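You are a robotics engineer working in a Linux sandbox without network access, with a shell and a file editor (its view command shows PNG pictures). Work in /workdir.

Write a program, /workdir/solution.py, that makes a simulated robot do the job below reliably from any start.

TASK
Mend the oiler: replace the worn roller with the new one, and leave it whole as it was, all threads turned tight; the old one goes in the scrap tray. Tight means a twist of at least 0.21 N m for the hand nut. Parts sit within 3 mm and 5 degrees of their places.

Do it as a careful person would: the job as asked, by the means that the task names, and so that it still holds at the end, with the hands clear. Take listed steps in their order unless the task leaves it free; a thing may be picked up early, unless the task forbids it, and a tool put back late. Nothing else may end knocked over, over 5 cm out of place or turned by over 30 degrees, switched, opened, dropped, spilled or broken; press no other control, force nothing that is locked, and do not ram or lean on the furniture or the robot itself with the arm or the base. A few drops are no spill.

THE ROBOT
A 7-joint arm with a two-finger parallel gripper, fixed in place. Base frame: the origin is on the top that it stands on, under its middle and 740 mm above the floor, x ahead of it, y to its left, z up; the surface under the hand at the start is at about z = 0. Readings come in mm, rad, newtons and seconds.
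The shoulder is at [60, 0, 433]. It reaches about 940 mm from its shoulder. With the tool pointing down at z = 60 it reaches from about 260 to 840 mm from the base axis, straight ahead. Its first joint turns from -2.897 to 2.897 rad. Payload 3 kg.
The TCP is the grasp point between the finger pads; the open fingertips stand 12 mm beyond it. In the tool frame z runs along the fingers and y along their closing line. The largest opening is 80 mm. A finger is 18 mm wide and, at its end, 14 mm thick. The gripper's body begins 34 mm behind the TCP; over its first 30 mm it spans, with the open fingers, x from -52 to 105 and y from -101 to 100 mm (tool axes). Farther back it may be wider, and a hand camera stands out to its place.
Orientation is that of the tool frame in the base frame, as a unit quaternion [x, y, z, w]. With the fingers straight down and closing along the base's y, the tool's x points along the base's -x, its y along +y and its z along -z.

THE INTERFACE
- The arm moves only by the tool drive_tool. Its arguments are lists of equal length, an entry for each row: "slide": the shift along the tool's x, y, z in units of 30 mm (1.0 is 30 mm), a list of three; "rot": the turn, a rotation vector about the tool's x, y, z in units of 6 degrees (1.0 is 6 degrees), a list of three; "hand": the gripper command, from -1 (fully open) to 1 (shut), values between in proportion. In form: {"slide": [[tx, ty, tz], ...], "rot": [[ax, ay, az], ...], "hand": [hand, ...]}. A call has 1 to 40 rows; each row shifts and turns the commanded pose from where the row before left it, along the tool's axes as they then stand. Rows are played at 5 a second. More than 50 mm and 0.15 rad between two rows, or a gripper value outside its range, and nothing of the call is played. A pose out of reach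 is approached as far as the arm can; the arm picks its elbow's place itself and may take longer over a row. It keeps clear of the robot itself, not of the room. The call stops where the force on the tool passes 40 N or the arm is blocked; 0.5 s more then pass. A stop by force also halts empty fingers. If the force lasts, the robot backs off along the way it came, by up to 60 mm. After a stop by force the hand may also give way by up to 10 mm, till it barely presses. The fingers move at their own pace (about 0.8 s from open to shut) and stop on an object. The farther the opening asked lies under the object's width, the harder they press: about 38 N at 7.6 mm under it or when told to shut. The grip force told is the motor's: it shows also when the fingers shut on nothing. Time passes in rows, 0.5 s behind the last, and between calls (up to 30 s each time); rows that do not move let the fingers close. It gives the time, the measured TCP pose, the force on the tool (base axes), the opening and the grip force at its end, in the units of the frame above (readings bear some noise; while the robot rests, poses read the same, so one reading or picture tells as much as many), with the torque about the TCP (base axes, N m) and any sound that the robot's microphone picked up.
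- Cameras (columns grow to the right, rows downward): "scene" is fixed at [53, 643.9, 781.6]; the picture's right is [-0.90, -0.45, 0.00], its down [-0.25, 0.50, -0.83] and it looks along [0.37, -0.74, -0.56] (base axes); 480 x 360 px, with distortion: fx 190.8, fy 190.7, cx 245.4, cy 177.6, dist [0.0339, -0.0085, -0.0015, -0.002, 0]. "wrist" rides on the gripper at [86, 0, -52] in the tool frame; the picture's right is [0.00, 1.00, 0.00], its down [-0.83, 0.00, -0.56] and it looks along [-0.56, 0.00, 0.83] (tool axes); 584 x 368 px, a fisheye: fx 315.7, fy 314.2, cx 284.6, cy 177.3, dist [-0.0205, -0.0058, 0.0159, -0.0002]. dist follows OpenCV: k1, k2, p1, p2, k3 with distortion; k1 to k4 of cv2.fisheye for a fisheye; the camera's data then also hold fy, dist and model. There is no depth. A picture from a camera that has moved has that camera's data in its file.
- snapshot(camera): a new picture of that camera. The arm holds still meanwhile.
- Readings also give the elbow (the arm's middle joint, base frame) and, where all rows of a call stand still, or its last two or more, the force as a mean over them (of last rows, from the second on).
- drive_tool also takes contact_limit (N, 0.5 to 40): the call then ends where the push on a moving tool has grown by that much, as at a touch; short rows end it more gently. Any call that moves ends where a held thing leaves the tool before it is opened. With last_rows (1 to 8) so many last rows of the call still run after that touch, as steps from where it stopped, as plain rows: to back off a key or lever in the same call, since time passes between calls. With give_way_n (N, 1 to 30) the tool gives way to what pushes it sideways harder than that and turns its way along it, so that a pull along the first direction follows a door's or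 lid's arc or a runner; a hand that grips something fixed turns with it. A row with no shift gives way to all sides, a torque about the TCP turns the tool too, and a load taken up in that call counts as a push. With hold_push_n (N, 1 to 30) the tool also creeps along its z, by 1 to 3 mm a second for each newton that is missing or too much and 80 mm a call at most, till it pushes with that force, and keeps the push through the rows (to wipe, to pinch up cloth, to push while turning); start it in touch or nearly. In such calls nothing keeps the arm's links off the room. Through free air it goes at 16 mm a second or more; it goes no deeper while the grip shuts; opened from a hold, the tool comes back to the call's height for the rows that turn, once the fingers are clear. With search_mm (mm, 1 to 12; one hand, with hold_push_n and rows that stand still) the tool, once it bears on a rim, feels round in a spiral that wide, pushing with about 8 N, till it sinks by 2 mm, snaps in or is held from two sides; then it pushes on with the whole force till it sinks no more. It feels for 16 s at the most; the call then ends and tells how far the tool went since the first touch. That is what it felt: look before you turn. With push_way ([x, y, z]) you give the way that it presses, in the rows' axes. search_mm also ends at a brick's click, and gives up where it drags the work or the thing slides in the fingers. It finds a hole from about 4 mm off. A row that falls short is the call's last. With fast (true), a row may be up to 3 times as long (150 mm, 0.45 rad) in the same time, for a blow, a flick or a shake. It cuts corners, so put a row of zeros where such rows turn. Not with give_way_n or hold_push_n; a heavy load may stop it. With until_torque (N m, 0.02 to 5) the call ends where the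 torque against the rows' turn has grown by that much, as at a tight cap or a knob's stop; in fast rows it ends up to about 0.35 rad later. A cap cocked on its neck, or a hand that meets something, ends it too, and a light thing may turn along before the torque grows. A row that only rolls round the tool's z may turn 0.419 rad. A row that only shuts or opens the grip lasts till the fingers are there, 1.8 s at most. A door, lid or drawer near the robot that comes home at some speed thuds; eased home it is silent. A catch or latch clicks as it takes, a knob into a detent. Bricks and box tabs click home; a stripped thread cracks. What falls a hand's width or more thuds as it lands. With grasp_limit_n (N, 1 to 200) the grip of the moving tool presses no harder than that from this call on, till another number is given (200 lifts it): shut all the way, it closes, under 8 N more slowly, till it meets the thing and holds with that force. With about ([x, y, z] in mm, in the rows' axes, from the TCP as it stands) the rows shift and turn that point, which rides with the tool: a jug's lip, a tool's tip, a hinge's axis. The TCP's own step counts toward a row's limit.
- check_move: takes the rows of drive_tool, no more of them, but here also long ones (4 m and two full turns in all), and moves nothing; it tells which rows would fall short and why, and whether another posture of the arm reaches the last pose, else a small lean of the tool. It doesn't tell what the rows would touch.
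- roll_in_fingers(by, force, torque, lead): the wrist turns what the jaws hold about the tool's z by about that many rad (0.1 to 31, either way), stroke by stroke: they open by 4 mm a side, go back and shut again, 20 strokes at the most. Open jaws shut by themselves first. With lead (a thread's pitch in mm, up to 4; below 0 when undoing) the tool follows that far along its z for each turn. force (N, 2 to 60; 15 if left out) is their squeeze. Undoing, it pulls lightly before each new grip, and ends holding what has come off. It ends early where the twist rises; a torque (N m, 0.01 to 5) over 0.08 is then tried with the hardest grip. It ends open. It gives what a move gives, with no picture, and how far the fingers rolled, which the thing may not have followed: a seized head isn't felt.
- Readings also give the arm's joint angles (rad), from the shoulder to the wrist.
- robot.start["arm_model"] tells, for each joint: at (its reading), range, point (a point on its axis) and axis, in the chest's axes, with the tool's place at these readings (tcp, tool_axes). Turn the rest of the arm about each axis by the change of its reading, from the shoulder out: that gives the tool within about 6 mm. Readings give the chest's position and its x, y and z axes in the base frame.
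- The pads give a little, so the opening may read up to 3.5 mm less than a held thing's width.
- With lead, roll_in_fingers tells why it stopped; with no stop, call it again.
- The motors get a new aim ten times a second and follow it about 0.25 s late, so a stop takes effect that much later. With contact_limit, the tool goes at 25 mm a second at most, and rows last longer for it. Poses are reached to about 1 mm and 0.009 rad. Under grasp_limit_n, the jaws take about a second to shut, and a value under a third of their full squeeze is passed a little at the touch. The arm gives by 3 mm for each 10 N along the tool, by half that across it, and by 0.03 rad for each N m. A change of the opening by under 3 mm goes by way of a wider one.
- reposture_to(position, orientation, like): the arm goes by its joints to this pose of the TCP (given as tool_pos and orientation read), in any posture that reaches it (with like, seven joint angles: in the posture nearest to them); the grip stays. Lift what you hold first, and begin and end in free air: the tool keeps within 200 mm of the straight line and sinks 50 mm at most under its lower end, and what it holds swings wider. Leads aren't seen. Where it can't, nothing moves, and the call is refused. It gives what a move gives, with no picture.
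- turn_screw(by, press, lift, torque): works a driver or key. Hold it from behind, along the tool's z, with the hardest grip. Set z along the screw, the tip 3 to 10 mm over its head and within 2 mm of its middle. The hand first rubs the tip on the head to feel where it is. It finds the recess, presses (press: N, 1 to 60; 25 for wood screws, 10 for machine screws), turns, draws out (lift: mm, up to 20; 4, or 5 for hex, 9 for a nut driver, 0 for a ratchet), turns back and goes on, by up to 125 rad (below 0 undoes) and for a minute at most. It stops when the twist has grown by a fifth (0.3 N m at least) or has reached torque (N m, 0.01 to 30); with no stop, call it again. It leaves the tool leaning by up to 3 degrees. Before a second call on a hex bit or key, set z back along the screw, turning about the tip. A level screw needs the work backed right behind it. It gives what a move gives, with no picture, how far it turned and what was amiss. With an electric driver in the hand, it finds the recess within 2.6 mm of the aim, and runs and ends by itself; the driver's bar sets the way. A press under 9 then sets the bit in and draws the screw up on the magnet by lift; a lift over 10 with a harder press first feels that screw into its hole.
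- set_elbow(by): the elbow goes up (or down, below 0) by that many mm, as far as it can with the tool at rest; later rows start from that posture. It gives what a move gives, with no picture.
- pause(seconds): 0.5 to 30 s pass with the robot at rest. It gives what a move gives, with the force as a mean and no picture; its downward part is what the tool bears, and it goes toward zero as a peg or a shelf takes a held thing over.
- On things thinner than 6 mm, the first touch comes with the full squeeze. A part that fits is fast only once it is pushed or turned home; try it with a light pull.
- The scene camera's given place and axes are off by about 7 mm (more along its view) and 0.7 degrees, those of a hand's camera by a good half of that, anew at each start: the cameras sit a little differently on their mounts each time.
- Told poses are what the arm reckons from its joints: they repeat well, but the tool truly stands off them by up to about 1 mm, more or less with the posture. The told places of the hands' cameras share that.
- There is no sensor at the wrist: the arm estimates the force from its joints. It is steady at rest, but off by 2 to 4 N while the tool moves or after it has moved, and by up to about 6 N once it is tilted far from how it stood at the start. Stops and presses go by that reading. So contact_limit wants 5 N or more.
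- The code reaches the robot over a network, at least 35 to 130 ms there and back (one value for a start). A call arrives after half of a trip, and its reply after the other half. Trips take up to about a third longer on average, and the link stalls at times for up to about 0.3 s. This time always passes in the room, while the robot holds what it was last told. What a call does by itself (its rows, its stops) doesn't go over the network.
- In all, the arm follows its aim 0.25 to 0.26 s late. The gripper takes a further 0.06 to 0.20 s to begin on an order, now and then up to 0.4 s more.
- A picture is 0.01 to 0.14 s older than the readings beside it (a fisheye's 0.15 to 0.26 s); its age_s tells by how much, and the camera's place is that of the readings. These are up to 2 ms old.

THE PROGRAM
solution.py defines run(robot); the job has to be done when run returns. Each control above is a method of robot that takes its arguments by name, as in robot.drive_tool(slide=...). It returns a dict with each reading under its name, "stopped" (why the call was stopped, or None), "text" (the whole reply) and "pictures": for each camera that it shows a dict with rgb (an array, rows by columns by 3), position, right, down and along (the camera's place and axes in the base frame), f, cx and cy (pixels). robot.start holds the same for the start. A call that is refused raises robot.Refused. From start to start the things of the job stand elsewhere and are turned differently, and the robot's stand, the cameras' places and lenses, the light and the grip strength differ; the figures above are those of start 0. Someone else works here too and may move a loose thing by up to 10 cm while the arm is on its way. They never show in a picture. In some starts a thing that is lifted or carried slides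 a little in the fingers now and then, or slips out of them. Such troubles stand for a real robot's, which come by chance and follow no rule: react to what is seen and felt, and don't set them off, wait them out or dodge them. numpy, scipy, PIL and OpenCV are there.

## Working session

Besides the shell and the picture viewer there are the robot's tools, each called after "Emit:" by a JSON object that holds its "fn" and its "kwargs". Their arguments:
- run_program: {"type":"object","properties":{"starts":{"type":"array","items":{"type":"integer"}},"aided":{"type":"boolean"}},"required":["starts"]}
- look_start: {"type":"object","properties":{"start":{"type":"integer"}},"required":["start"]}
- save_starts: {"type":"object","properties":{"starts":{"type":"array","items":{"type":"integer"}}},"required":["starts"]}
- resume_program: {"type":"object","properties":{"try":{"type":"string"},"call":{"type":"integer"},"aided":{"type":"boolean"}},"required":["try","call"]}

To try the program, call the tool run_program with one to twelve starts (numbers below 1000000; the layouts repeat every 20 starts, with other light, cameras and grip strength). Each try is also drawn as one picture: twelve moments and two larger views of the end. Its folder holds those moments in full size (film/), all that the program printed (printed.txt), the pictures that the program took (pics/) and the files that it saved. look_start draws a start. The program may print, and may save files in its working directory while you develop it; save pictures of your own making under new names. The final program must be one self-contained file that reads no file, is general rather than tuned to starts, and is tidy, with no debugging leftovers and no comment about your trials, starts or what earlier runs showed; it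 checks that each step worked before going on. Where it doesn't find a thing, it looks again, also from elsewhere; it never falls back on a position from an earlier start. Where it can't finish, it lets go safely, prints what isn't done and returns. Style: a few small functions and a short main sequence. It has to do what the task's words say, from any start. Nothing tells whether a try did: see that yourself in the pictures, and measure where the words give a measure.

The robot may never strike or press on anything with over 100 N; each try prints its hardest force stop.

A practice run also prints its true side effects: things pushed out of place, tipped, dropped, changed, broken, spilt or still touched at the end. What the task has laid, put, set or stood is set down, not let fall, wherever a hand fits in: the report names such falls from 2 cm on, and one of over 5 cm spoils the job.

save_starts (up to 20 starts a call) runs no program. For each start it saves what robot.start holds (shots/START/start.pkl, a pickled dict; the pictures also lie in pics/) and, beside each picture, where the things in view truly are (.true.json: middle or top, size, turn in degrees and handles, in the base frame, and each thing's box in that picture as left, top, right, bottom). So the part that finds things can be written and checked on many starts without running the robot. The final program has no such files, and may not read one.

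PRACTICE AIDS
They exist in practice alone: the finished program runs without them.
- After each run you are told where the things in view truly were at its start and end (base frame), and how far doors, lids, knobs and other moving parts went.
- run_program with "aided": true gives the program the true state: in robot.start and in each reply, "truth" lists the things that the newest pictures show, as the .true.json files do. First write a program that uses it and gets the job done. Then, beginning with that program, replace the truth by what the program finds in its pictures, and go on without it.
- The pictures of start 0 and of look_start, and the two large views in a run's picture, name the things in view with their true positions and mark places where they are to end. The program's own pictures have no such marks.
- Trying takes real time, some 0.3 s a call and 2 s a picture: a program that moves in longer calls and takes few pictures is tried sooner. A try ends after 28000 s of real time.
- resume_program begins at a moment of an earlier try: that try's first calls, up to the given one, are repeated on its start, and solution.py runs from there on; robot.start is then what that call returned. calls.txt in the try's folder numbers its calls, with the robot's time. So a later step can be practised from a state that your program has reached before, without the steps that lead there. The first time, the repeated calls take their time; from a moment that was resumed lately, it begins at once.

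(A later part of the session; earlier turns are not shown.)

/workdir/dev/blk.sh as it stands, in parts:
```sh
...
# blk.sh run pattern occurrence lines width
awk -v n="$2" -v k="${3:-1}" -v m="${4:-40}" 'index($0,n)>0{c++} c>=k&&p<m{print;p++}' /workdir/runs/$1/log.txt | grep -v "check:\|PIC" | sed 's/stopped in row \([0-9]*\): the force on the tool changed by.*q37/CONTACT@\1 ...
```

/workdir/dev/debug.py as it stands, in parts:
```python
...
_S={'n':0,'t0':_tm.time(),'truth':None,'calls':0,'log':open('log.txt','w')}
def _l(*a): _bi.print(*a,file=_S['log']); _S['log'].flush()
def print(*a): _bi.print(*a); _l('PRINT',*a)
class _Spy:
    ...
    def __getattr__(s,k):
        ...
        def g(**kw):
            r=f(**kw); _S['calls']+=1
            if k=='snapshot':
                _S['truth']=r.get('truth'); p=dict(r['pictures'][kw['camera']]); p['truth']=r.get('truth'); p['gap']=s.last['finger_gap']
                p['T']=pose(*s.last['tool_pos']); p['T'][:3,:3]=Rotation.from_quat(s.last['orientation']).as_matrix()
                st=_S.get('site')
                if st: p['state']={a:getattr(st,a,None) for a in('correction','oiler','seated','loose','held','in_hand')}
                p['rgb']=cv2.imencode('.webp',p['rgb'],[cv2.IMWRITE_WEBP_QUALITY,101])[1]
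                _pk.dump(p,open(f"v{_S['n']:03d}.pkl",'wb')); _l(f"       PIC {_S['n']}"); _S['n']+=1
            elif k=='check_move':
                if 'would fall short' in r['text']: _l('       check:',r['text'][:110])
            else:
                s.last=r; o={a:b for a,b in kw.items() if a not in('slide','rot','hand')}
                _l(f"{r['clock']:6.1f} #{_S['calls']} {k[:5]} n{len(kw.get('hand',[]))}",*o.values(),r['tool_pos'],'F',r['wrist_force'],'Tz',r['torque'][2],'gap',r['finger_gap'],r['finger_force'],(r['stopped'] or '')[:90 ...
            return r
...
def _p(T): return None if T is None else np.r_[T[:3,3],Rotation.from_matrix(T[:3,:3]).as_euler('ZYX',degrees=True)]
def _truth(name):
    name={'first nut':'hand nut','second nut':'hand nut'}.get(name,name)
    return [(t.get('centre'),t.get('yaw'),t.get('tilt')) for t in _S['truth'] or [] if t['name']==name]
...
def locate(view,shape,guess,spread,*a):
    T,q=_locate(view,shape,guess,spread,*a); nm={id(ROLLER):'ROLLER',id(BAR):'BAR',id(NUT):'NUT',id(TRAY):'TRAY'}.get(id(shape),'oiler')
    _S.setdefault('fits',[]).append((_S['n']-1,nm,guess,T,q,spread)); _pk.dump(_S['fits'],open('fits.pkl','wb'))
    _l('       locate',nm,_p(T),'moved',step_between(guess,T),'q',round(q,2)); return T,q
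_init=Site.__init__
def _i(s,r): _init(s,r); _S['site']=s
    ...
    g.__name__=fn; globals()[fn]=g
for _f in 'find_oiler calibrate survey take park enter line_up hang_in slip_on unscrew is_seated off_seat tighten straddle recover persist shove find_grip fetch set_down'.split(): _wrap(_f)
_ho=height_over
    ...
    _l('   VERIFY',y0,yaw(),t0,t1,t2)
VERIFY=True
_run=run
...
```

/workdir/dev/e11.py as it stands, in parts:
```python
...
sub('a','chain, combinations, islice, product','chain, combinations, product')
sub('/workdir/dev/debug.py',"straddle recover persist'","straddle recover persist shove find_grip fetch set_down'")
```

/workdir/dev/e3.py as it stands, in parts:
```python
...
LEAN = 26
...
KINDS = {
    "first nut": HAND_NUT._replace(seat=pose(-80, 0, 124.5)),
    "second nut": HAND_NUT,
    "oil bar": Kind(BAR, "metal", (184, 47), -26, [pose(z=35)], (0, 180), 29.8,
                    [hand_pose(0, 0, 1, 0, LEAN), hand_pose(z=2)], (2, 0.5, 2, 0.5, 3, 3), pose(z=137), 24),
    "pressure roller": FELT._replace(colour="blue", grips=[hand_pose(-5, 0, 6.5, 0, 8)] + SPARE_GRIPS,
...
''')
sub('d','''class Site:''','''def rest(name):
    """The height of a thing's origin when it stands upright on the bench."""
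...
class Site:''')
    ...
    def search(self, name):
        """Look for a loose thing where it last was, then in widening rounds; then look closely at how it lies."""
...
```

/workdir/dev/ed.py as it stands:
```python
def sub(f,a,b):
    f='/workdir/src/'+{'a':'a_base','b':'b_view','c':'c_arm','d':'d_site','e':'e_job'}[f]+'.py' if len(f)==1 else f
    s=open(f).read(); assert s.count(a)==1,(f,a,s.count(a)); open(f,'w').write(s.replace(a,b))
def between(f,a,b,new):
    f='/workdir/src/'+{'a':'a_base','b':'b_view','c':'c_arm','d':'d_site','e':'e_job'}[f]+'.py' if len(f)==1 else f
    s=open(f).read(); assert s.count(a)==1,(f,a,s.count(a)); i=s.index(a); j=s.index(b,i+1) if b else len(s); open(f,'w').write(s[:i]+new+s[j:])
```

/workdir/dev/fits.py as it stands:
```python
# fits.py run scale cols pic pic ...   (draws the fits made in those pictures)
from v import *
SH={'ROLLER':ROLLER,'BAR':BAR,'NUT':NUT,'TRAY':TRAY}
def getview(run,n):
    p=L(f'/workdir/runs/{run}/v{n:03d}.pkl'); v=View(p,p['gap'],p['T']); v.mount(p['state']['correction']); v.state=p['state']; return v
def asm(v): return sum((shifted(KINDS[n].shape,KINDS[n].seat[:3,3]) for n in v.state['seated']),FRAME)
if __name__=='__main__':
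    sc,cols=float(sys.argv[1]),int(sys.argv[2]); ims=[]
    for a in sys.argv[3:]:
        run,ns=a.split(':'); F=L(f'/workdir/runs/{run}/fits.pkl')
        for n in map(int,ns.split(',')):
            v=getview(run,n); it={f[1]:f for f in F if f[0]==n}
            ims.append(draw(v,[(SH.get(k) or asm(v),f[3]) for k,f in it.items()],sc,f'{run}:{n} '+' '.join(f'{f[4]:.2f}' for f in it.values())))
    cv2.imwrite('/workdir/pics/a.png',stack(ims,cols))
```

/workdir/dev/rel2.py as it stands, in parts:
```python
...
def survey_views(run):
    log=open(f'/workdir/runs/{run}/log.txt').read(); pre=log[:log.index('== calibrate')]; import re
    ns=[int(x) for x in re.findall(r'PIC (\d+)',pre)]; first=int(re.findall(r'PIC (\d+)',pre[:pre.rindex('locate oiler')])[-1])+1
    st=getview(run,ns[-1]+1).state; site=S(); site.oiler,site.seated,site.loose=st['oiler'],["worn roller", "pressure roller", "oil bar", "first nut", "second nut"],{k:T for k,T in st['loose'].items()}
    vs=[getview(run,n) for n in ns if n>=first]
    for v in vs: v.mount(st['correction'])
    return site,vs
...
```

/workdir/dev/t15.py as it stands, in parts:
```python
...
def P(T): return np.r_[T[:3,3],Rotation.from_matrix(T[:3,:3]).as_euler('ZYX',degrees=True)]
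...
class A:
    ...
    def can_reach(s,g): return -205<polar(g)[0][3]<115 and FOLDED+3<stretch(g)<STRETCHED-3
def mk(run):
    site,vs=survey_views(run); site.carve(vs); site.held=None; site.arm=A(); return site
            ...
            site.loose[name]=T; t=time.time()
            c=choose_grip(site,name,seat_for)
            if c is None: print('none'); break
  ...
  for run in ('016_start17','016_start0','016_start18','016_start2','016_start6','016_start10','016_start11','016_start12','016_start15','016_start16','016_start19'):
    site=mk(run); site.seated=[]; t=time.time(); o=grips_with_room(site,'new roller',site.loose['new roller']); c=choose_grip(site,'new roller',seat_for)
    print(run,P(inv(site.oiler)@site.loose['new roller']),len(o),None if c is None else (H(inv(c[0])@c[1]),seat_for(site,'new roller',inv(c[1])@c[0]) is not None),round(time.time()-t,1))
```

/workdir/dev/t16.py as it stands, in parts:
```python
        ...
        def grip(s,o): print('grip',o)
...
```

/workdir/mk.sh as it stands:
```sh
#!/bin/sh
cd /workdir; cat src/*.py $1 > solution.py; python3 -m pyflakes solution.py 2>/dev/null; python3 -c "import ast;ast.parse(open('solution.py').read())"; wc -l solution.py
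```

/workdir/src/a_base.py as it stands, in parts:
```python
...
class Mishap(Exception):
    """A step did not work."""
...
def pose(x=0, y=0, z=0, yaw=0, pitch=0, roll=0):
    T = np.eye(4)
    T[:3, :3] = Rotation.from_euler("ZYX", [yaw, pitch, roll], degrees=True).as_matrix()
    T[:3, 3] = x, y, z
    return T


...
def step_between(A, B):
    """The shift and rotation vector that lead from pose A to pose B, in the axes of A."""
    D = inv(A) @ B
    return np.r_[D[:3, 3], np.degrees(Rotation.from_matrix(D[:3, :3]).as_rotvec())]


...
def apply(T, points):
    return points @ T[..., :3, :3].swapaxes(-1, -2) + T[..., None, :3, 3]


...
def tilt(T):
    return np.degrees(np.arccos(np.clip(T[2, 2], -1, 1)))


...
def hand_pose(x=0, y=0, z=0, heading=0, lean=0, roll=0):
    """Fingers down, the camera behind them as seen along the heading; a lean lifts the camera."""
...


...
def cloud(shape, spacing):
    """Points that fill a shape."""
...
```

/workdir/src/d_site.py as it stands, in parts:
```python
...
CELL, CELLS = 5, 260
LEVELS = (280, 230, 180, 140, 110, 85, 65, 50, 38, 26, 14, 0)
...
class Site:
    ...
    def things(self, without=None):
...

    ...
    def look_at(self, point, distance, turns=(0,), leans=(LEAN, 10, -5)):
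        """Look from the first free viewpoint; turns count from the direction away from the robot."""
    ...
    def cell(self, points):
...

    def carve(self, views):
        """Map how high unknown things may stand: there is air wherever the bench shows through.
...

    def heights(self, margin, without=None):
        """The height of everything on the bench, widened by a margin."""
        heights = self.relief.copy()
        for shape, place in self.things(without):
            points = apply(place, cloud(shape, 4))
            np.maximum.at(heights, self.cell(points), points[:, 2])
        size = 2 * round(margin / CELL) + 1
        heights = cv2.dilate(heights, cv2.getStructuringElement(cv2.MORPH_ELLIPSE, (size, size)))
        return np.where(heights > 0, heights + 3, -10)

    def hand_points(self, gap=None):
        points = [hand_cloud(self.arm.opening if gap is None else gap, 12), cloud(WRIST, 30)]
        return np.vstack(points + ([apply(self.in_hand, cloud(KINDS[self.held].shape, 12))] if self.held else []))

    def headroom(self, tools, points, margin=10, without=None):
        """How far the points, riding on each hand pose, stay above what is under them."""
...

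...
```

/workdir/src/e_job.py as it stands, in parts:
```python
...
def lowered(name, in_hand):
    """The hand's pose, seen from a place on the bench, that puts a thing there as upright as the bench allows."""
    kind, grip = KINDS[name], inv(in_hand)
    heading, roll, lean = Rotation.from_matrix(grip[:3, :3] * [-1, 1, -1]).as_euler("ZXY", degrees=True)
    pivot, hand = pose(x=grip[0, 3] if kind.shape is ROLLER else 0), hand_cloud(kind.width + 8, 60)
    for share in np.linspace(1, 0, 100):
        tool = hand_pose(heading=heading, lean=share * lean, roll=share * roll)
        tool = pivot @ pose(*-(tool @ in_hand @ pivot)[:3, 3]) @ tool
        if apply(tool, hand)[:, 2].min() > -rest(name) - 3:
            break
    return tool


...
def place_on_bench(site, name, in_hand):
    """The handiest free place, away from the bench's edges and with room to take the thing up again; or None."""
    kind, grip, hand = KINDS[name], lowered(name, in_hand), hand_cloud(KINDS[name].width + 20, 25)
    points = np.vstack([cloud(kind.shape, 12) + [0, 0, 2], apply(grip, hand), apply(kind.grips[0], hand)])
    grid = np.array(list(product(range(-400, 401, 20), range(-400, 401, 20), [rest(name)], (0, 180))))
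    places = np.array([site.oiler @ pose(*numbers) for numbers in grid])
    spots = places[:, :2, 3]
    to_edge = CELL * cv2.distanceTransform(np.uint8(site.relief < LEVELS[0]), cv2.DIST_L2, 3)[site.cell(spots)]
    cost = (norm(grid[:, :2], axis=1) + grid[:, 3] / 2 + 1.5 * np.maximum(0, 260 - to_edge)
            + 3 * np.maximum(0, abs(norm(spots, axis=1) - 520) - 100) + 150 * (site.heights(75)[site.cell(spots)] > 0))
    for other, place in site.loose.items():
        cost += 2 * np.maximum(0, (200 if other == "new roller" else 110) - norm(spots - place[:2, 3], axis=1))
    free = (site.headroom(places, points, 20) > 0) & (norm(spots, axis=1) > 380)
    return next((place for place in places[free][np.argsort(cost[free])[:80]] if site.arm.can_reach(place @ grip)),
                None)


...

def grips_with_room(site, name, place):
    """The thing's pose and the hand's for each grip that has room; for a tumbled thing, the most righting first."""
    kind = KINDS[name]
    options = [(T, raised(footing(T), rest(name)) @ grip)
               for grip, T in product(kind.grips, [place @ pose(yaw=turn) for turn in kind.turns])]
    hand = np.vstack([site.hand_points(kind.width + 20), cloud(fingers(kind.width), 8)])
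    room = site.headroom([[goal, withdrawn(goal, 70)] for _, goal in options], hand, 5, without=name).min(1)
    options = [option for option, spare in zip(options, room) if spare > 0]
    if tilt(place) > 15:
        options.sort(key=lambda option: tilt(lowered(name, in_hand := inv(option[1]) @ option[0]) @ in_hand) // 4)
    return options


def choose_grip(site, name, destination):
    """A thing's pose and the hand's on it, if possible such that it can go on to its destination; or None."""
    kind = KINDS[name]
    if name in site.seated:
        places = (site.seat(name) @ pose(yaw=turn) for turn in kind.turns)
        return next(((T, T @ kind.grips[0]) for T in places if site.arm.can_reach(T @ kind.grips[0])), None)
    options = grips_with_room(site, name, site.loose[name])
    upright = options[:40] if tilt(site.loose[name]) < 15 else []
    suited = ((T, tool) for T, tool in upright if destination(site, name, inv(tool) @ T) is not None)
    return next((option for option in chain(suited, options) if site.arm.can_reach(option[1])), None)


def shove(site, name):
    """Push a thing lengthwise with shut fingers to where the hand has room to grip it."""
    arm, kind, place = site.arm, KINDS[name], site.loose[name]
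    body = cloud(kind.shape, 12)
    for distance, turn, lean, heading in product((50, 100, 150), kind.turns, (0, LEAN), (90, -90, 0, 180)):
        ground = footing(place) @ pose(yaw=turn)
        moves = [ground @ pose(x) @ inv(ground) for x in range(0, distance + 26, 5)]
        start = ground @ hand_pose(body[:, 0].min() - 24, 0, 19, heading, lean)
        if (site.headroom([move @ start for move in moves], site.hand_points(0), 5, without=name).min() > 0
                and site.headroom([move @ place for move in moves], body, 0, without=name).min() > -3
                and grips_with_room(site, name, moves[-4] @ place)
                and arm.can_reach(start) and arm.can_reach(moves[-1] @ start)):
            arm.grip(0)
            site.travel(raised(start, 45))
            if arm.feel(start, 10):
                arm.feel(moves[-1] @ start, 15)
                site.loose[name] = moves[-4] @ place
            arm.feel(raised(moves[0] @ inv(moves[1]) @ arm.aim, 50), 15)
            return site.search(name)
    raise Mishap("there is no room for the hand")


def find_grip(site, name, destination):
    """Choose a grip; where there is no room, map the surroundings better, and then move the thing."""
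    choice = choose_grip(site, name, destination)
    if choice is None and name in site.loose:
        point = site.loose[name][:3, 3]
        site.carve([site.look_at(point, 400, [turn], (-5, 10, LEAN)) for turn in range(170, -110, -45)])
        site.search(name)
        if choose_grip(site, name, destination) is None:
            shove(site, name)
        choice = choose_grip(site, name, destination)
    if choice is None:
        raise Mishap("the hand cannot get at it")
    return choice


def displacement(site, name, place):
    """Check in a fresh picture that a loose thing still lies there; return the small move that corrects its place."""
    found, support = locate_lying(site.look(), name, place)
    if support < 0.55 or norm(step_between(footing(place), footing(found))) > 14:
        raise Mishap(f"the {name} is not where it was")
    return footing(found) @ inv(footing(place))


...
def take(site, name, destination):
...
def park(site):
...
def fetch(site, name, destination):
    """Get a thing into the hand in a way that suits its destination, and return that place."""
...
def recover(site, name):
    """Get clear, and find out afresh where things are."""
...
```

```bash
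cd /workdir/dev && cat moved.py && cat > t18.py <<'EOF'
from t15 import *
for run in ('016_start0','016_start17'):
    site=mk(run); site.seated=[]; name='new roller'
    vs=[getview(run,n) for n in range(19,26)]; site.loose=vs[0].state['loose']; site.carve(vs)
    for f in sorted(glob.glob(f'/workdir/runs/{run}/v*.pkl'))[:3]:
        for t in L(f)['truth'] or []:
            if 'leaf' in t['name']: lf=t
    print({k:lf[k] for k in lf if k!='box'}, P(inv(site.oiler)@pose(*lf['centre'],lf['yaw'])))
    for u in (-90,0,60):
        pts=apply(site.oiler,np.array([[u,v,0] for v in range(190,331,10)],float))
        print(u,site.relief[site.cell(pts)])
EOF
python3 t18.py; grep -h "not where it was\|is gone\|moved" ../runs/01[456]*/printed.txt | sort | uniq -c
```

```text
import sys,pickle,glob,numpy as np
run=sys.argv[1]; last={}
for f in sorted(glob.glob(f'/workdir/runs/{run}/v*.pkl')):
    p=pickle.load(open(f,'rb'))
    for t in p['truth'] or []:
        if any(n in t['name'] for n in sys.argv[2:]):
            c=(t.get('centre'),t.get('yaw'),t.get('tilt'))
            if t['name'] not in last or np.linalg.norm(np.array(c[0])-last[t['name']][0][0])>2: print(f[-7:-4],t['name'],c,'last seen',last.get(t['name'],[0,0])[1])
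            last[t['name']]=(c,f[-7:-4])
{'name': 'leaflet', 'centre': [758.0, -30.0, 133.0], 'size': [420.0, 193.0, 265.0], 'yaw': -40.0, 'tilt': 0, 'foot_top_z': [0.0, 265.0]} [106.04 320.79 132.69   5.18   0.01  -0.03]
-90 [  0.   0.  26.  50.  65.  65. 110. 110. 140. 180. 180. 230. 280. 280. 280.]
0 [  0.   0.   0.  50. 110. 180. 180. 230. 230. 230. 280. 280. 280. 280. 280.]
60 [  0.   0.   0.  50.  85. 140. 230. 230. 280. 280. 280. 280. 280. 280. 280.]
{'name': 'leaflet', 'centre': [354.0, 454.0, 133.0], 'size': [420.0, 193.0, 265.0], 'yaw': 7.0, 'tilt': 0, 'foot_top_z': [0.0, 265.0]} [-95.91 309.24 132.97   7.1   -0.03  -0.01]
-90 [  0.   0.   0.  65. 140. 180. 280. 280. 280. 280. 280. 280. 280. 280. 280.]
0 [  0.   0.   0.   0.  65. 140. 180. 230. 230. 230. 280. 280. 280. 280. 280.]
60 [  0.   0.   0.   0.  14.  85. 110. 140. 140. 180. 180. 230. 230. 230. 280.]
      1 The new roller: the new roller is not where it was.
      1 The worn roller: the scrap tray is not where it was.
      1 The worn roller: the worn roller is not where it was.
```

```bash
cd /workdir/dev && cat > t17.py <<'EOF'
from t15 import *
for run,lf in (('016_start0',pose(758,-30,0,-40)),('016_start17',pose(354,454,0,7))):
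    site=mk(run); site.seated=[]; name='new roller'
    vs=[getview(run,n) for n in range(19,26)]; site.loose=vs[0].state['loose']; site.carve(vs)
    arm, kind = site.arm, KINDS[name]
    body = cloud(kind.shape, 12); rel=site.relief.copy(); Hs=[]
    for e in (0,2,4):
        site.relief=cv2.erode(rel,cv2.getStructuringElement(cv2.MORPH_ELLIPSE,(2*e+1,)*2)); Hs.append(Site.heights(site,5,name))
    hand=site.hand_points(60)
    for u in range(-135,136,45):
      row=''
      for v in (130,150,170,190):
        for yaw in (0,30,-30):
            place=site.oiler@pose(u,v,21,yaw); site.loose[name]=place; site.heights=lambda *a:Hs[0]
            if site.headroom(place,body)<-3: row+='  .  '; continue
            r='  X  '
            for k,Hh in enumerate(Hs):
                site.heights=lambda *a:Hh
                o=next((o for o in grips_with_room(site,name,place) if arm.can_reach(o[1])),None)
                if o:
                    p=apply(inv(lf)@o[1],hand); p=p[(abs(p[:,0])<210)&(p[:,2]<265)]
                    r=f"{'gab'[k]}{np.min(np.r_[99,abs(p[:,1])-96.5*(1-p[:,2]/265)]):3.0f} "; break
            row+=r
        row+='|'
      print(run,f'{u:4d}',row)
EOF
time python3 t17.py
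```

```text
016_start0 -135 g 96 g 53   .  |g 68 g 48   .  |  .    .    .  |  .    .    .  |
016_start0  -90 g 97 g  8 g 24 |g 76 g 30   .  |  .    .    .  |  .    .    .  |
016_start0  -45 g 39 g 18 a 19 |a 19 g  9 g 23 |  X    .    .  |  .    .    .  |
016_start0    0 g 39 g 27 g 24 |a 19 g 25 g 35 |  X    .    .  |  .    .    .  |
016_start0   45 g 41 g 27 g 33 |a 21 a 16 g 27 |  X  b  9   .  |  .    .    .  |
016_start0   90 g 30 g 31 g 39 |b  8 g 30 a 13 |b 11 a 18   .  |  X    .    .  |
016_start0  135   .    .    .  |  .    .    .  |  .  g 34   .  |  X    .    .  |
016_start17 -135 g 32 g 41 g 27 |b 12 a 22 g 33 |  X    .    .  |  .    .    .  |
016_start17  -90 g 33 a 22 g 32 |b  5 b 12 g 36 |  X    .    .  |  .    .    .  |
016_start17  -45 g 31 g 28 g 30 |g 32 g 32 g 34 |b 11 b 12   .  |  .    .    .  |
016_start17    0 g 26 g 22 g 36 |a 29 g 32 g 29 |b 12 a 18   .  |  X    .    .  |
016_start17   45 g 32 g 30 g 28 |a 30 a 18 g 20 |b  3 a 24 g 15 |b  3   .    .  |
016_start17   90 g 30 g 24 g 18 |g 44 g 31 g 14 |g 11 g 29 g 27 |g  6 b  9   .  |
016_start17  135   .    .    .  |  .    .    .  |  .  g 29   .  |g 53 a 27   .  |
real	0m20.114s
user	0m18.866s
sys	0m1.352s
```

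```bash
cd /workdir/dev && cat > e12.py <<'EOF'
from ed import *
between('e','def shove','def displacement','''def find_grip(site, name, destination):
    """Choose a grip. Where there seems to be no room, map the place better, and allow that the map overstates."""
    choice = choose_grip(site, name, destination, 5)
    if choice is None and name in site.loose:
        point = site.loose[name][:3, 3]
        site.carve([site.look_at(point, 400, [turn], (-5, 10, LEAN)) for turn in range(170, -110, -45)])
        site.search(name)
        choice = next(filter(None, (choose_grip(site, name, destination, margin) for margin in (5, -5, -15))), None)
    if choice is None:
        raise Mishap("the hand cannot get at it")
    return choice


''')
sub('e','def choose_grip(site, name, destination):','def choose_grip(site, name, destination, margin):')
sub('e','grips_with_room(site, name, site.loose[name])','grips_with_room(site, name, margin)')
sub('e','def grips_with_room(site, name, place):','def grips_with_room(site, name, margin):')
sub('e','''righting first."""
    kind = KINDS[name]
''','''righting first."""
    kind, place = KINDS[name], site.loose[name]
''')
sub('e',"hand, 5, without=name).min(1)","hand, margin, without=name).min(1)")
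between('d','    def heights(self','    def hand_points','''    def heights(self, margin, without=None):
        """The height of everything on the bench, widened by a margin; one below zero trims the unknown things."""
        known = np.zeros_like(self.relief)
        for shape, place in self.things(without):
            points = apply(place, cloud(shape, 4))
            np.maximum.at(known, self.cell(points), points[:, 2])
        heights = np.maximum(widened(self.relief, margin), widened(known, max(margin, CELL)))
        return np.where(heights > 0, heights + 3, -10)

    def distance_to(self, cells, points):
        return CELL * cv2.distanceTransform(np.uint8(~cells), cv2.DIST_L2, 3)[self.cell(points)]

''')
sub('d','''class Site:''','''def widened(heights, margin):
    disc = cv2.getStructuringElement(cv2.MORPH_ELLIPSE, (2 * round(abs(margin) / CELL) + 1,) * 2)
    return (cv2.dilate if margin > 0 else cv2.erode)(heights, disc)


class Site:''')
between('e','    to_edge = CELL','    for other, place in','''    to_edge, to_things = (site.distance_to(cells, spots) for cells in (site.relief == LEVELS[0], site.heights(5) > 0))
    elbow_room = 75 if tilt(grip @ in_hand) < 15 else 160
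    cost = (norm(grid[:, :2], axis=1) + grid[:, 3] / 2 + 1.5 * np.maximum(0, 260 - to_edge)
            + 3 * np.maximum(0, abs(norm(spots, axis=1) - 520) - 100) + 6 * np.maximum(0, elbow_room - to_things))
''')
sub('e','''    for share in np.linspace(1, 0, 100):
''','''    hand[:, 2] = np.minimum(hand[:, 2], 8)
    for share in np.linspace(1, 0, 100):
''')
sub('/workdir/dev/t15.py',"choose_grip(site,name,seat_for)","choose_grip(site,name,seat_for,5)")
sub('/workdir/dev/t15.py',"o=grips_with_room(site,'new roller',site.loose['new roller']); c=choose_grip(site,'new roller',seat_for)","o=grips_with_room(site,'new roller',5); c=choose_grip(site,'new roller',seat_for,5)")
EOF
python3 e12.py && python3 t15.py 2>&1 | grep -v Gimbal | cut -c1-150
```

```text
--- tumbles 016_start7
first nut at [  80. -130.] tilt 180 grip [ -0.   0. -25.] seat False low [180.     0.01  51.67] -> tilt 103 0.6
first nut at [-140. -200.] tilt 90 grip [180.   0. -25.] seat False low [ 0.   -0.   50.56] -> tilt 14 0.5
first nut at [  20. -160.] tilt 0 grip [ 0.  0. -0.] seat True low [ 0.  0. -0.] -> tilt 0 0.4
first nut at [  80. -130.] tilt 90 grip [ 0.  0. -0.] seat False low [ -0.02  -0.   -28.17] -> tilt 62 0.4
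first nut at [-140. -200.] tilt 90 grip [180.   0. -25.] seat False low [ 0.    0.   50.56] -> tilt 14 0.5
first nut at [  20. -160.] tilt 0 grip [ 0.  0. -0.] seat True low [-0.  0. -0.] -> tilt 0 0.4
pressure roller at [  80. -130.] tilt 89 grip [  0. -22. -10.] seat False low [ 0.02 34.5  -5.15] -> tilt 33 1.2
pressure roller at [-140.15 -178.01] tilt 69 grip [ 0. 22. -0.] seat False low [  0.   -35.61  -0.  ] -> tilt 11 1.8
pressure roller at [ -60. -160.] tilt 0 grip [-0.  0.  8.] seat True low [-0.  0.  8.] -> tilt 0 0.5
--- tumbles 016_start18
first nut at [  80. -130.] tilt 180 grip [ -0.   0. -25.] seat False low [180.     0.01  51.67] -> tilt 103 0.5
first nut at [ -20. -160.] tilt 90 grip [180.   0. -25.] seat False low [ 0.    0.   50.56] -> tilt 14 0.4
first nut at [  20. -160.] tilt 0 grip [-0.  0. -0.] seat True low [ 0.  0. -0.] -> tilt 0 0.3
first nut at [  80. -130.] tilt 90 grip [-0.  0. -0.] seat False low [ -0.01  -0.   -29.08] -> tilt 61 0.4
first nut at [ 100. -160.] tilt 90 grip [180.   0. -25.] seat False low [ 0.    0.   50.56] -> tilt 14 0.5
first nut at [  20. -160.] tilt 0 grip [-0.  0. -0.] seat True low [ 0.  0. -0.] -> tilt 0 0.4
pressure roller at [  80. -130.] tilt 89 grip [  0. -12.  -0.] seat False low [ 0.02 34.99  0.  ] -> tilt 42 1.2
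pressure roller at [ -20. -160.] tilt 69 grip [ 0. 22. -0.] seat False low [ -0.   -35.61  -0.  ] -> tilt 11 1.5
pressure roller at [ -20. -200.] tilt 0 grip [-0.  0.  8.] seat True low [-0.  0.  8.] -> tilt 0 0.4
--- tumbles 016_start12
first nut at [  80. -130.] tilt 180 grip [ -0.   0. -25.] seat False low [180.    -0.01  51.66] -> tilt 103 0.5
first nut at [-260. -120.] tilt 90 grip [180.   0. -25.] seat False low [ 0.    0.   50.56] -> tilt 14 0.5
first nut at [-220. -100.] tilt 0 grip [ 0.  0. -0.] seat True low [-0.  0. -0.] -> tilt 0 0.3
first nut at [  80. -130.] tilt 90 grip [ 0.  0. -0.] seat False low [  0.02  -0.   -29.1 ] -> tilt 61 0.4
first nut at [-260. -120.] tilt 90 grip [-0.  0. 44.] seat False low [ -0.    -0.   -27.88] -> tilt 18 0.6
first nut at [-260. -120.] tilt 0 grip [-0.  0. -0.] seat True low [ 0.  0. -0.] -> tilt 0 0.3
pressure roller at [  80. -130.] tilt 89 grip [180.  22.  12.] seat False low [ -0.02 -34.53   6.18] -> tilt 33 1.2
pressure roller at [-259.78 -122.4 ] tilt 69 grip [ 0. 22. -0.] seat False low [ -0.   -35.61  -0.  ] -> tilt 11 1.1
pressure roller at [-200.  -80.] tilt 0 grip [0. 0. 8.] seat True low [0. 0. 8.] -> tilt 0 0.3
016_start17 [-82.2  127.96  20.88  -0.62  -0.07   0.12] 0 None 0.1
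016_start0 [-54.99 128.46  20.96  22.81  -0.11  -0.03] 0 None 0.1
016_start18 [-203.28  -89.88   20.95  113.57   -0.03    0.09] 156 (array([-33.99,   0.01,   6.91,  -0.  ,  -0.08,  26.05]), True) 0.1
016_start2 [  19.45 -156.54   20.52   12.24   -0.06    0.1 ] 7 (array([  1.76,   3.1 ,   7.95,  -0.  , -22.04,  12.  ]), False) 0.1
016_start6 [-216.58   42.25   20.91   50.28   -0.04    0.21] 135 (array([-33.99,   0.03,   6.9 ,   0.  ,  -0.22,  26.04]), True) 0.1
016_start10 [308.31 -96.77  21.29  29.99  -0.13  -0.12] 182 (array([-38.75,  -0.01,   6.05,  -0.  ,   0.13,  12.05]), False) 0.2
016_start11 [ 290.79 -148.07   20.73   18.82   -0.06   -0.07] 178 (array([-34.  ,  -0.01,   6.86,   0.  ,   0.09,  26.03]), True) 0.1
016_start12 [-73.95 114.34  21.47 -12.25  -0.18   0.19] 16 (array([24.61, -0.01,  5.53,  0.  ,  0.15, 25.81]), False) 0.1
016_start15 [-23.38 146.97  21.75 140.8    0.06  -0.02] 33 (array([ 2.64,  0.  ,  5.62,  0.  , -0.04, 26.05]), False) 0.1
016_start16 [-112.59 -148.96   20.44  -36.01    0.03   -0.14] 140 (array([-34.  ,  -0.01,   6.34,  -0.  ,   0.1 ,  25.96]), True) 0.1
016_start19 [-300.07  211.35   20.85   70.5    -0.01    0.08] 90 (array([-34.  ,   0.01,   6.58,   0.  ,  -0.09,  25.99]), True) 0.1
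```

```bash
cd /workdir && sed -n 138,152p runs/016_start7/log.txt | cut -c1-200; head -5 runs/016_start7/calls.txt; sed -n '130,142p' runs/016_start7/calls.txt | cut -c1-160
```

```text
 230.7 #128 drive n6 20 [629.5, 145.5, 157.4] F [-0.3, 0.7, -0.1] Tz -0.04 gap 27.1 39.0   q37 -0.084 -2.611 
       PIC 11
       locate NUT [628.18 145.99 153.48 160.41   0.22  -0.1 ] moved [ 1.41 -0.01  0.08  0.03  0.13 -0.  ] q 0.86
       INHAND second nut [ 1.41 -0.01  0.08  0.03  0.13 -0.  ] oil [ 78.46   0.5  153.37 160.32   0.24  -0.06] truth [([550.0, -15.0, 8.0], 13.0, 0), ([628.0, 146.0, 151.0], -108.0, 0)]
== park [] real 334
 238.3 #131 drive n27 [428.9, -14.7, 69.7] F [0.8, -0.1, -0.4] Tz -0.07 gap 0.0 30.0 stopped in row 27: the held thing left the tool; the commanded pose is now the measured on  q37 -0.145 -1.025 
!! MISHAP in park : the arm was stopped on its way
PRINT The second nut: the arm was stopped on its way.
== recover ['second nut'] real 340
 239.2 #132 drive n1 [428.9, -14.7, 69.7] F [0.5, -0.2, 0.2] Tz 0.02 gap 14.9 0.0   q37 -0.145 -1.025 
 245.0 #133 drive n25 25 [428.3, -14.6, 174.7] F [0.9, 0.8, -1.8] Tz -0.09 gap 14.9 0.1   q37 -0.796 -0.387 
 247.1 #135 drive n7 [447.0, -16.2, 180.2] F [-1.1, 1.6, 1.5] Tz 0.07 gap 14.9 0.1   q37 -0.84 -0.286 
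       PIC 12
       locate NUT [462.23   3.05  10.55 177.62   0.07   0.1 ] moved [-0.46  0.21  0.05  0.1   0.07 -0.  ] q 0.83
== persist ['oil bar'] real 348
1 0.1 s snapshot
2 1.9 s drive_tool
3 1.9 s check_move
4 5.1 s drive_tool
5 5.2 s snapshot
130 231.6 s check_move
131 238.3 s drive_tool
132 239.2 s drive_tool
133 245.0 s drive_tool
134 245.1 s check_move
135 247.1 s drive_tool
136 247.2 s snapshot
137 247.6 s check_move
138 249.8 s drive_tool
139 251.0 s drive_tool
140 252.0 s drive_tool
141 254.6 s drive_tool
142 255.8 s drive_tool
```

```bash
cd /workdir/dev && cat > prep.py <<'EOF'
# prep.py run pic  -> resume.pkl (site state just at that picture)
from rel2 import *
run,n=sys.argv[1],int(sys.argv[2]); site,vs=survey_views(run); site.carve(vs); v=getview(run,n)
st=dict(v.state); st.update(relief=site.relief,votes=site.votes,camera_in_tool=inv(v.tool)@v.camera,gauged=True)
pickle.dump(st,open('/workdir/dev/resume.pkl','wb')); print(st['seated'],list(st['loose']),st['held'])
EOF
python3 prep.py 016_start7 11
python3 - <<'EOF'
from ed import *
sub('/workdir/dev/debug.py',"'loose','held','in_hand')","'loose','held','in_hand','slack')")
sub('/workdir/dev/debug.py',"recover persist shove find_grip fetch set_down'","recover persist'")
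s=open('/workdir/dev/debug.py').read()
s=s.replace("VERIFY=True","""_fp=find_posture
def find_posture(view,name,ground):
    _S['quiet']=1; T,q=_fp(view,name,ground); _S['quiet']=0
    _l('   POSTURE',name,_p(T),round(q,2),'truth',_truth(name)); return T,q
VERIFY=True""").replace("    _l('       locate',nm","    if not _S.get('quiet'): _l('       locate',nm").replace("step_between(guess,T),'q',round(q,2)); return T,q","step_between(guess,T),'q',round(q,2))\n    return T,q")
open('/workdir/dev/debug.py','w').write(s)
EOF
cat > exp_flip.py <<'EOF'

def restore(robot):
    site=Site(robot); site.__dict__.update(_pk.load(open('/workdir/dev/resume.pkl','rb'))); site.arm.opening=0 if site.held else site.arm.gap
    return site
def _run(robot):
    global lowered
    site=restore(robot); recover(site,'second nut')
    fetch(site,'second nut',seat_for); _l('NUT READY'); park(site)
    name='new roller'; kind=KINDS[name]; real=lowered
    KINDS[name]=kind._replace(grips=[hand_pose(0,lean=0,roll=22)@pose(z=-8.5)])
    take(site,name,place_on_bench); KINDS[name]=kind
    lowered=lambda n,ih: hand_pose(0,lean=0,roll=-33)@pose(z=-8.5)
    park(site); lowered=real
    site.search(name); _l('ROLLER TUMBLED'); fetch(site,name,seat_for); _l('ROLLER READY'); park(site); site.search(name)
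EOF
cd .. && ./mk.sh "dev/debug.py dev/exp_flip.py"
```

```text
['worn roller', 'pressure roller', 'oil bar'] ['new roller', 'scrap tray', 'first nut'] second nut
1268 solution.py
```

Emit:
{"fn": "resume_program", "kwargs": {"try": "runs/016_start7", "call": 131, "aided": true}}

```text
start 7: the program crashed; ended at 316 s after 51 calls; force stops 0; side effects: oil nut1 is still touched; oil bar is still touched; picture: runs/018_start7/film.png
truly, at the start (base frame, mm): new roller middle [378.0, 247.0, 21.0], turned 102.0 degrees; pressure roller middle [550.0, 145.0, 79.0], turned 0.0 degrees; oil bar middle [550.0, 145.0, 126.0], turned 0.0 degrees; hand nut middle [470.0, 145.0, 122.0], turned 0.0 degrees; hand nut middle [630.0, 145.0, 122.0], turned 0.0 degrees; worn roller middle [550.0, 145.0, 37.0], turned 0.0 degrees; scrap tray top [825.0, 235.0, 4.0], turned -3.0 degrees; leaflet middle [489.0, 454.0, 133.0], turned 0.0 degrees
truly, at the end (base frame, mm): new roller middle [378.0, 247.0, 21.0], turned 102.0 degrees; pressure roller middle [550.0, 145.0, 79.0], turned 0.0 degrees; oil bar middle [551.0, 145.0, 126.0], turned 0.0 degrees; hand nut middle [434.0, -15.0, 21.0], turned 116.0 degrees; scrap tray top [825.0, 235.0, 4.0], turned -3.0 degrees
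Traceback (most recent call last):
  File "solution.py", line 1252, in run
    try: _run(_Spy(robot))
         ~~~~^^^^^^^^^^^^^
  File "solution.py", line 1262, in _run
    fetch(site,'second nut',seat_for); _l('NUT READY'); park(site)
    ~~~~~^^^^^^^^^^^^^^^^^^^^^^^^^^^^
  File "solution.py", line 924, in fetch
    park(site)
    ~~~~^^^^^^
  File "solution.py", line 1223, in g
    try: r=f(site,*a,**k)
           ~^^^^^^^^^^^^^
  File "solution.py", line 913, in park
    set_down(site, place)
    ~~~~~~~~^^^^^^^^^^^^^
  File "solution.py", line 902, in set_down
    raise Mishap("something lies in the way")
<run_path>.Mishap: something lies in the way
```

```bash
cd /workdir && grep -v "check:" runs/018_start7/log.txt | sed 's/stopped in row \([0-9]*\): the force on the tool changed by.*q37/CONTACT@\1 q37/; s/  */ /g; s/q37 [^ ]* [^ ]*//' | cut -c1-220 | head -90; cd dev; python3 fits.py 1 3 018_start7:0,1,2,3,4,5,6,7,8
```

```text
== recover ['second nut'] real 270
 239.2 #1 drive n1 [428.8, -14.5, 69.6] F [0.5, -0.2, 0.2] Tz 0.02 gap 14.9 0.0  
 245.0 #2 drive n25 25 [428.6, -14.6, 175.4] F [1.1, 0.6, -0.4] Tz -0.2 gap 14.9 0.1  
 247.1 #4 drive n7 [445.8, -16.2, 180.8] F [-0.6, 1.7, 1.3] Tz 0.04 gap 14.9 0.1  
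 PIC 0
 POSTURE second nut [462.3 2.96 10.71 42.63 -0.02 -0.03] 0.87 truth [([550.0, -15.0, 8.0], 13.0, 0), ([464.0, 3.0, 8.0], 117.0, 180)]
 251.8 #7 drive n9 [467.3, 1.7, 79.8] F [0.0, 0.4, -0.4] Tz -0.02 gap 14.9 0.1  
 PIC 1
 POSTURE second nut [463.44 2.88 5.02 47.43 0.21 177.35] 0.82 truth [([550.0, -15.0, 8.0], 13.0, 0), ([464.0, 3.0, 8.0], 117.0, 180)]
== take ['second nut'] real 288
 258.2 #10 drive n13 [462.4, 2.8, 86.2] F [-0.4, 0.0, -0.1] Tz 0.25 gap 14.9 0.1  
 259.4 #11 drive n1 [462.4, 2.8, 86.1] F [-0.3, 0.0, -0.4] Tz 0.19 gap 47.0 0.0  
 PIC 2
 locate NUT [463.01 2.49 5.14 43.34 -0.78 179.79] moved [-0.58 -0.06 -0.12 2.41 0.88 4.11] q 0.87
 260.8 #13 drive n2 [463.4, 2.8, 80.7] F [-1.0, -0.3, 0.3] Tz -0.01 gap 47.0 0.1  
 264.8 #14 drive n17 10 [463.2, 2.8, 15.3] F [-0.9, -1.1, -0.9] Tz -0.15 gap 47.0 0.0  
 265.8 #15 drive n1 [463.3, 2.7, 15.4] F [-0.9, -0.9, -1.1] Tz -0.05 gap 26.2 39.1  
 269.0 #16 drive n13 20 [462.9, 2.2, 60.7] F [0.4, 1.4, -1.0] Tz -0.26 gap 26.2 39.2  
 PIC 3
 locate NUT [463.62 2.6 50.28 43.36 -0.41 178.15] moved [1.15 0.11 0.14 0.8 0.62 0. ] q 0.75
 INHAND second nut [ -3.65 -0.24 -4.29 173.97 0.54 -37.64] oil [ -86.31 -142.72 50.26 43.28 -0.38 178.12] truth [([550.0, -15.0, 8.0], 13.0, 0), ([463.0, 2.0, 53.0], 117.0, 180)]
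== park [] real 306
 275.3 #26 drive n19 [400.1, -54.6, 68.4] F [-0.5, 0.0, 1.8] Tz -0.18 gap 26.2 39.0  
 PIC 4
 locate NUT [389.78 -54.37 66.61 -3.79 78. 175.04] moved [-1.45 -0.45 0.01 0.69 -1.81 0.01] q 0.73
 INHAND second nut [ -4.98 0.21 -3.71 174.01 0.25 -40.54] oil [-160.24 -199.56 66.63 -4.08 77.99 174.83] truth [([550.0, -15.0, 8.0], 13.0, 0), ([393.0, -54.0, 67.0], 86.0, 103)]
 276.7 #28 drive n2 [400.1, -55.3, 64.1] F [-0.6, 0.1, 0.9] Tz -0.16 gap 26.2 38.5  
 280.0 #29 drive n14 8 [401.6, -54.7, 17.1] F [0.1, -1.3, 2.4] Tz -0.12 gap 26.2 39.1 CONTACT@13  
 281.1 #30 drive n1 [400.5, -54.4, 16.9] F [-0.8, -0.9, 1.9] Tz -0.33 gap 46.2 0.1  
 283.7 #31 drive n10 15 [400.5, -54.7, 46.7] F [0.9, -0.4, 2.2] Tz -0.4 gap 46.2 0.0  
 286.4 #33 drive n10 [406.6, -59.1, 180.0] F [-0.3, 1.3, 1.4] Tz -0.1 gap 46.2 0.2  
 PIC 5
 POSTURE second nut [393.06 -53.28 13.24 -65.53 89.71 114.34] 0.63 truth [([550.0, -15.0, 8.0], 13.0, 0), ([395.0, -54.0, 14.0], 89.0, 90)]
 291.3 #36 drive n9 [396.9, -55.3, 82.5] F [-1.2, 1.3, 0.2] Tz -0.21 gap 46.2 0.1  
 PIC 6
 POSTURE second nut [393.22 -53.34 12.65 107.29 85.36 -72.48] 0.92 truth [([550.0, -15.0, 8.0], 13.0, 0), ([395.0, -54.0, 14.0], 89.0, 90)]
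== take ['second nut'] real 346
 296.8 #39 drive n8 [393.0, -53.5, 85.8] F [1.0, -0.2, -1.1] Tz -0.04 gap 46.2 0.0  
 297.6 #40 drive n1 [393.0, -53.5, 85.8] F [1.1, 0.2, -0.9] Tz -0.01 gap 46.2 0.2  
 PIC 7
 locate NUT [391.39 -53.19 14.32 -27.17 -89.19 25.91] moved [ 1.6 0.26 1.88 -1.06 -0.71 4.06] q 0.9
 299.0 #42 drive n2 [391.3, -53.1, 81.4] F [0.4, 0.1, -0.7] Tz -0.08 gap 46.2 0.0  
 303.0 #43 drive n17 10 [391.3, -54.0, 16.6] F [0.2, 2.1, -1.0] Tz 0.05 gap 46.2 0.0  
 304.2 #44 drive n1 [391.3, -54.0, 16.6] F [0.5, 2.0, -1.0] Tz 0.05 gap 26.7 38.8  
 307.4 #45 drive n13 20 [391.7, -53.5, 61.4] F [0.6, -0.4, -1.6] Tz 0.07 gap 26.7 38.8  
 PIC 8
 locate NUT [391.57 -53.11 59.09 -63.56 -84.87 62.38] moved [ 1.65 -0.3 0.25 -0.03 0.98 -0.01] q 0.87
 INHAND second nut [ -1.1 0.38 3.46 2.55 -62.76 -3.85] oil [-158.45 -198.31 59.1 -63.5 -84.91 62.23] truth [([550.0, -15.0, 8.0], 13.0, 0), ([395.0, -54.0, 59.0], 89.0, 90)]
== park [] real 364
 311.8 #48 drive n14 [432.1, -15.0, 66.3] F [-0.6, -1.8, 2.5] Tz -0.32 gap 26.7 38.5  
 PIC 9
 locate NUT [429.58 -14.93 66.63 0.13 -13.17 0.99] moved [-0.05 -0.1 0.8 -0.02 -1.13 -0. ] q 0.88
 INHAND second nut [ -1.84 0.28 3.77 2.5 -63.89 -3.89] oil [-120.38 -160.18 66.62 0.05 -13.18 0.94] truth [([550.0, -15.0, 8.0], 13.0, 0), ([431.0, -15.0, 62.0], 116.0, 14)]
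 313.2 #50 drive n2 [432.2, -15.0, 61.0] F [-0.3, -3.0, 3.3] Tz -0.38 gap 26.7 39.0  
 315.7 #51 drive n14 8 [435.9, -14.5, 24.8] F [0.2, -1.3, 2.4] Tz -0.17 gap 26.7 38.9 stopped in row 10: the arm was blocked (forearm on something outside); the commanded pose  
!! MISHAP in park : something lies in the way
Traceback (most recent call last):
 File "solution.py", line 1252, in run
 try: _run(_Spy(robot))
 ~~~~^^^^^^^^^^^^^
 File "solution.py", line 1262, in _run
 fetch(site,'second nut',seat_for); _l('NUT READY'); park(site)
 ~~~~~^^^^^^^^^^^^^^^^^^^^^^^^^^^^
 File "solution.py", line 924, in fetch
 park(site)
 ~~~~^^^^^^
 File "solution.py", line 1223, in g
 try: r=f(site,*a,**k)
 ~^^^^^^^^^^^^^
 File "solution.py", line 913, in park
 set_down(site, place)
 ~~~~~~~~^^^^^^^^^^^^^
 File "solution.py", line 902, in set_down
 raise Mishap("something lies in the way")
<run_path>.Mishap: something lies in the way
```

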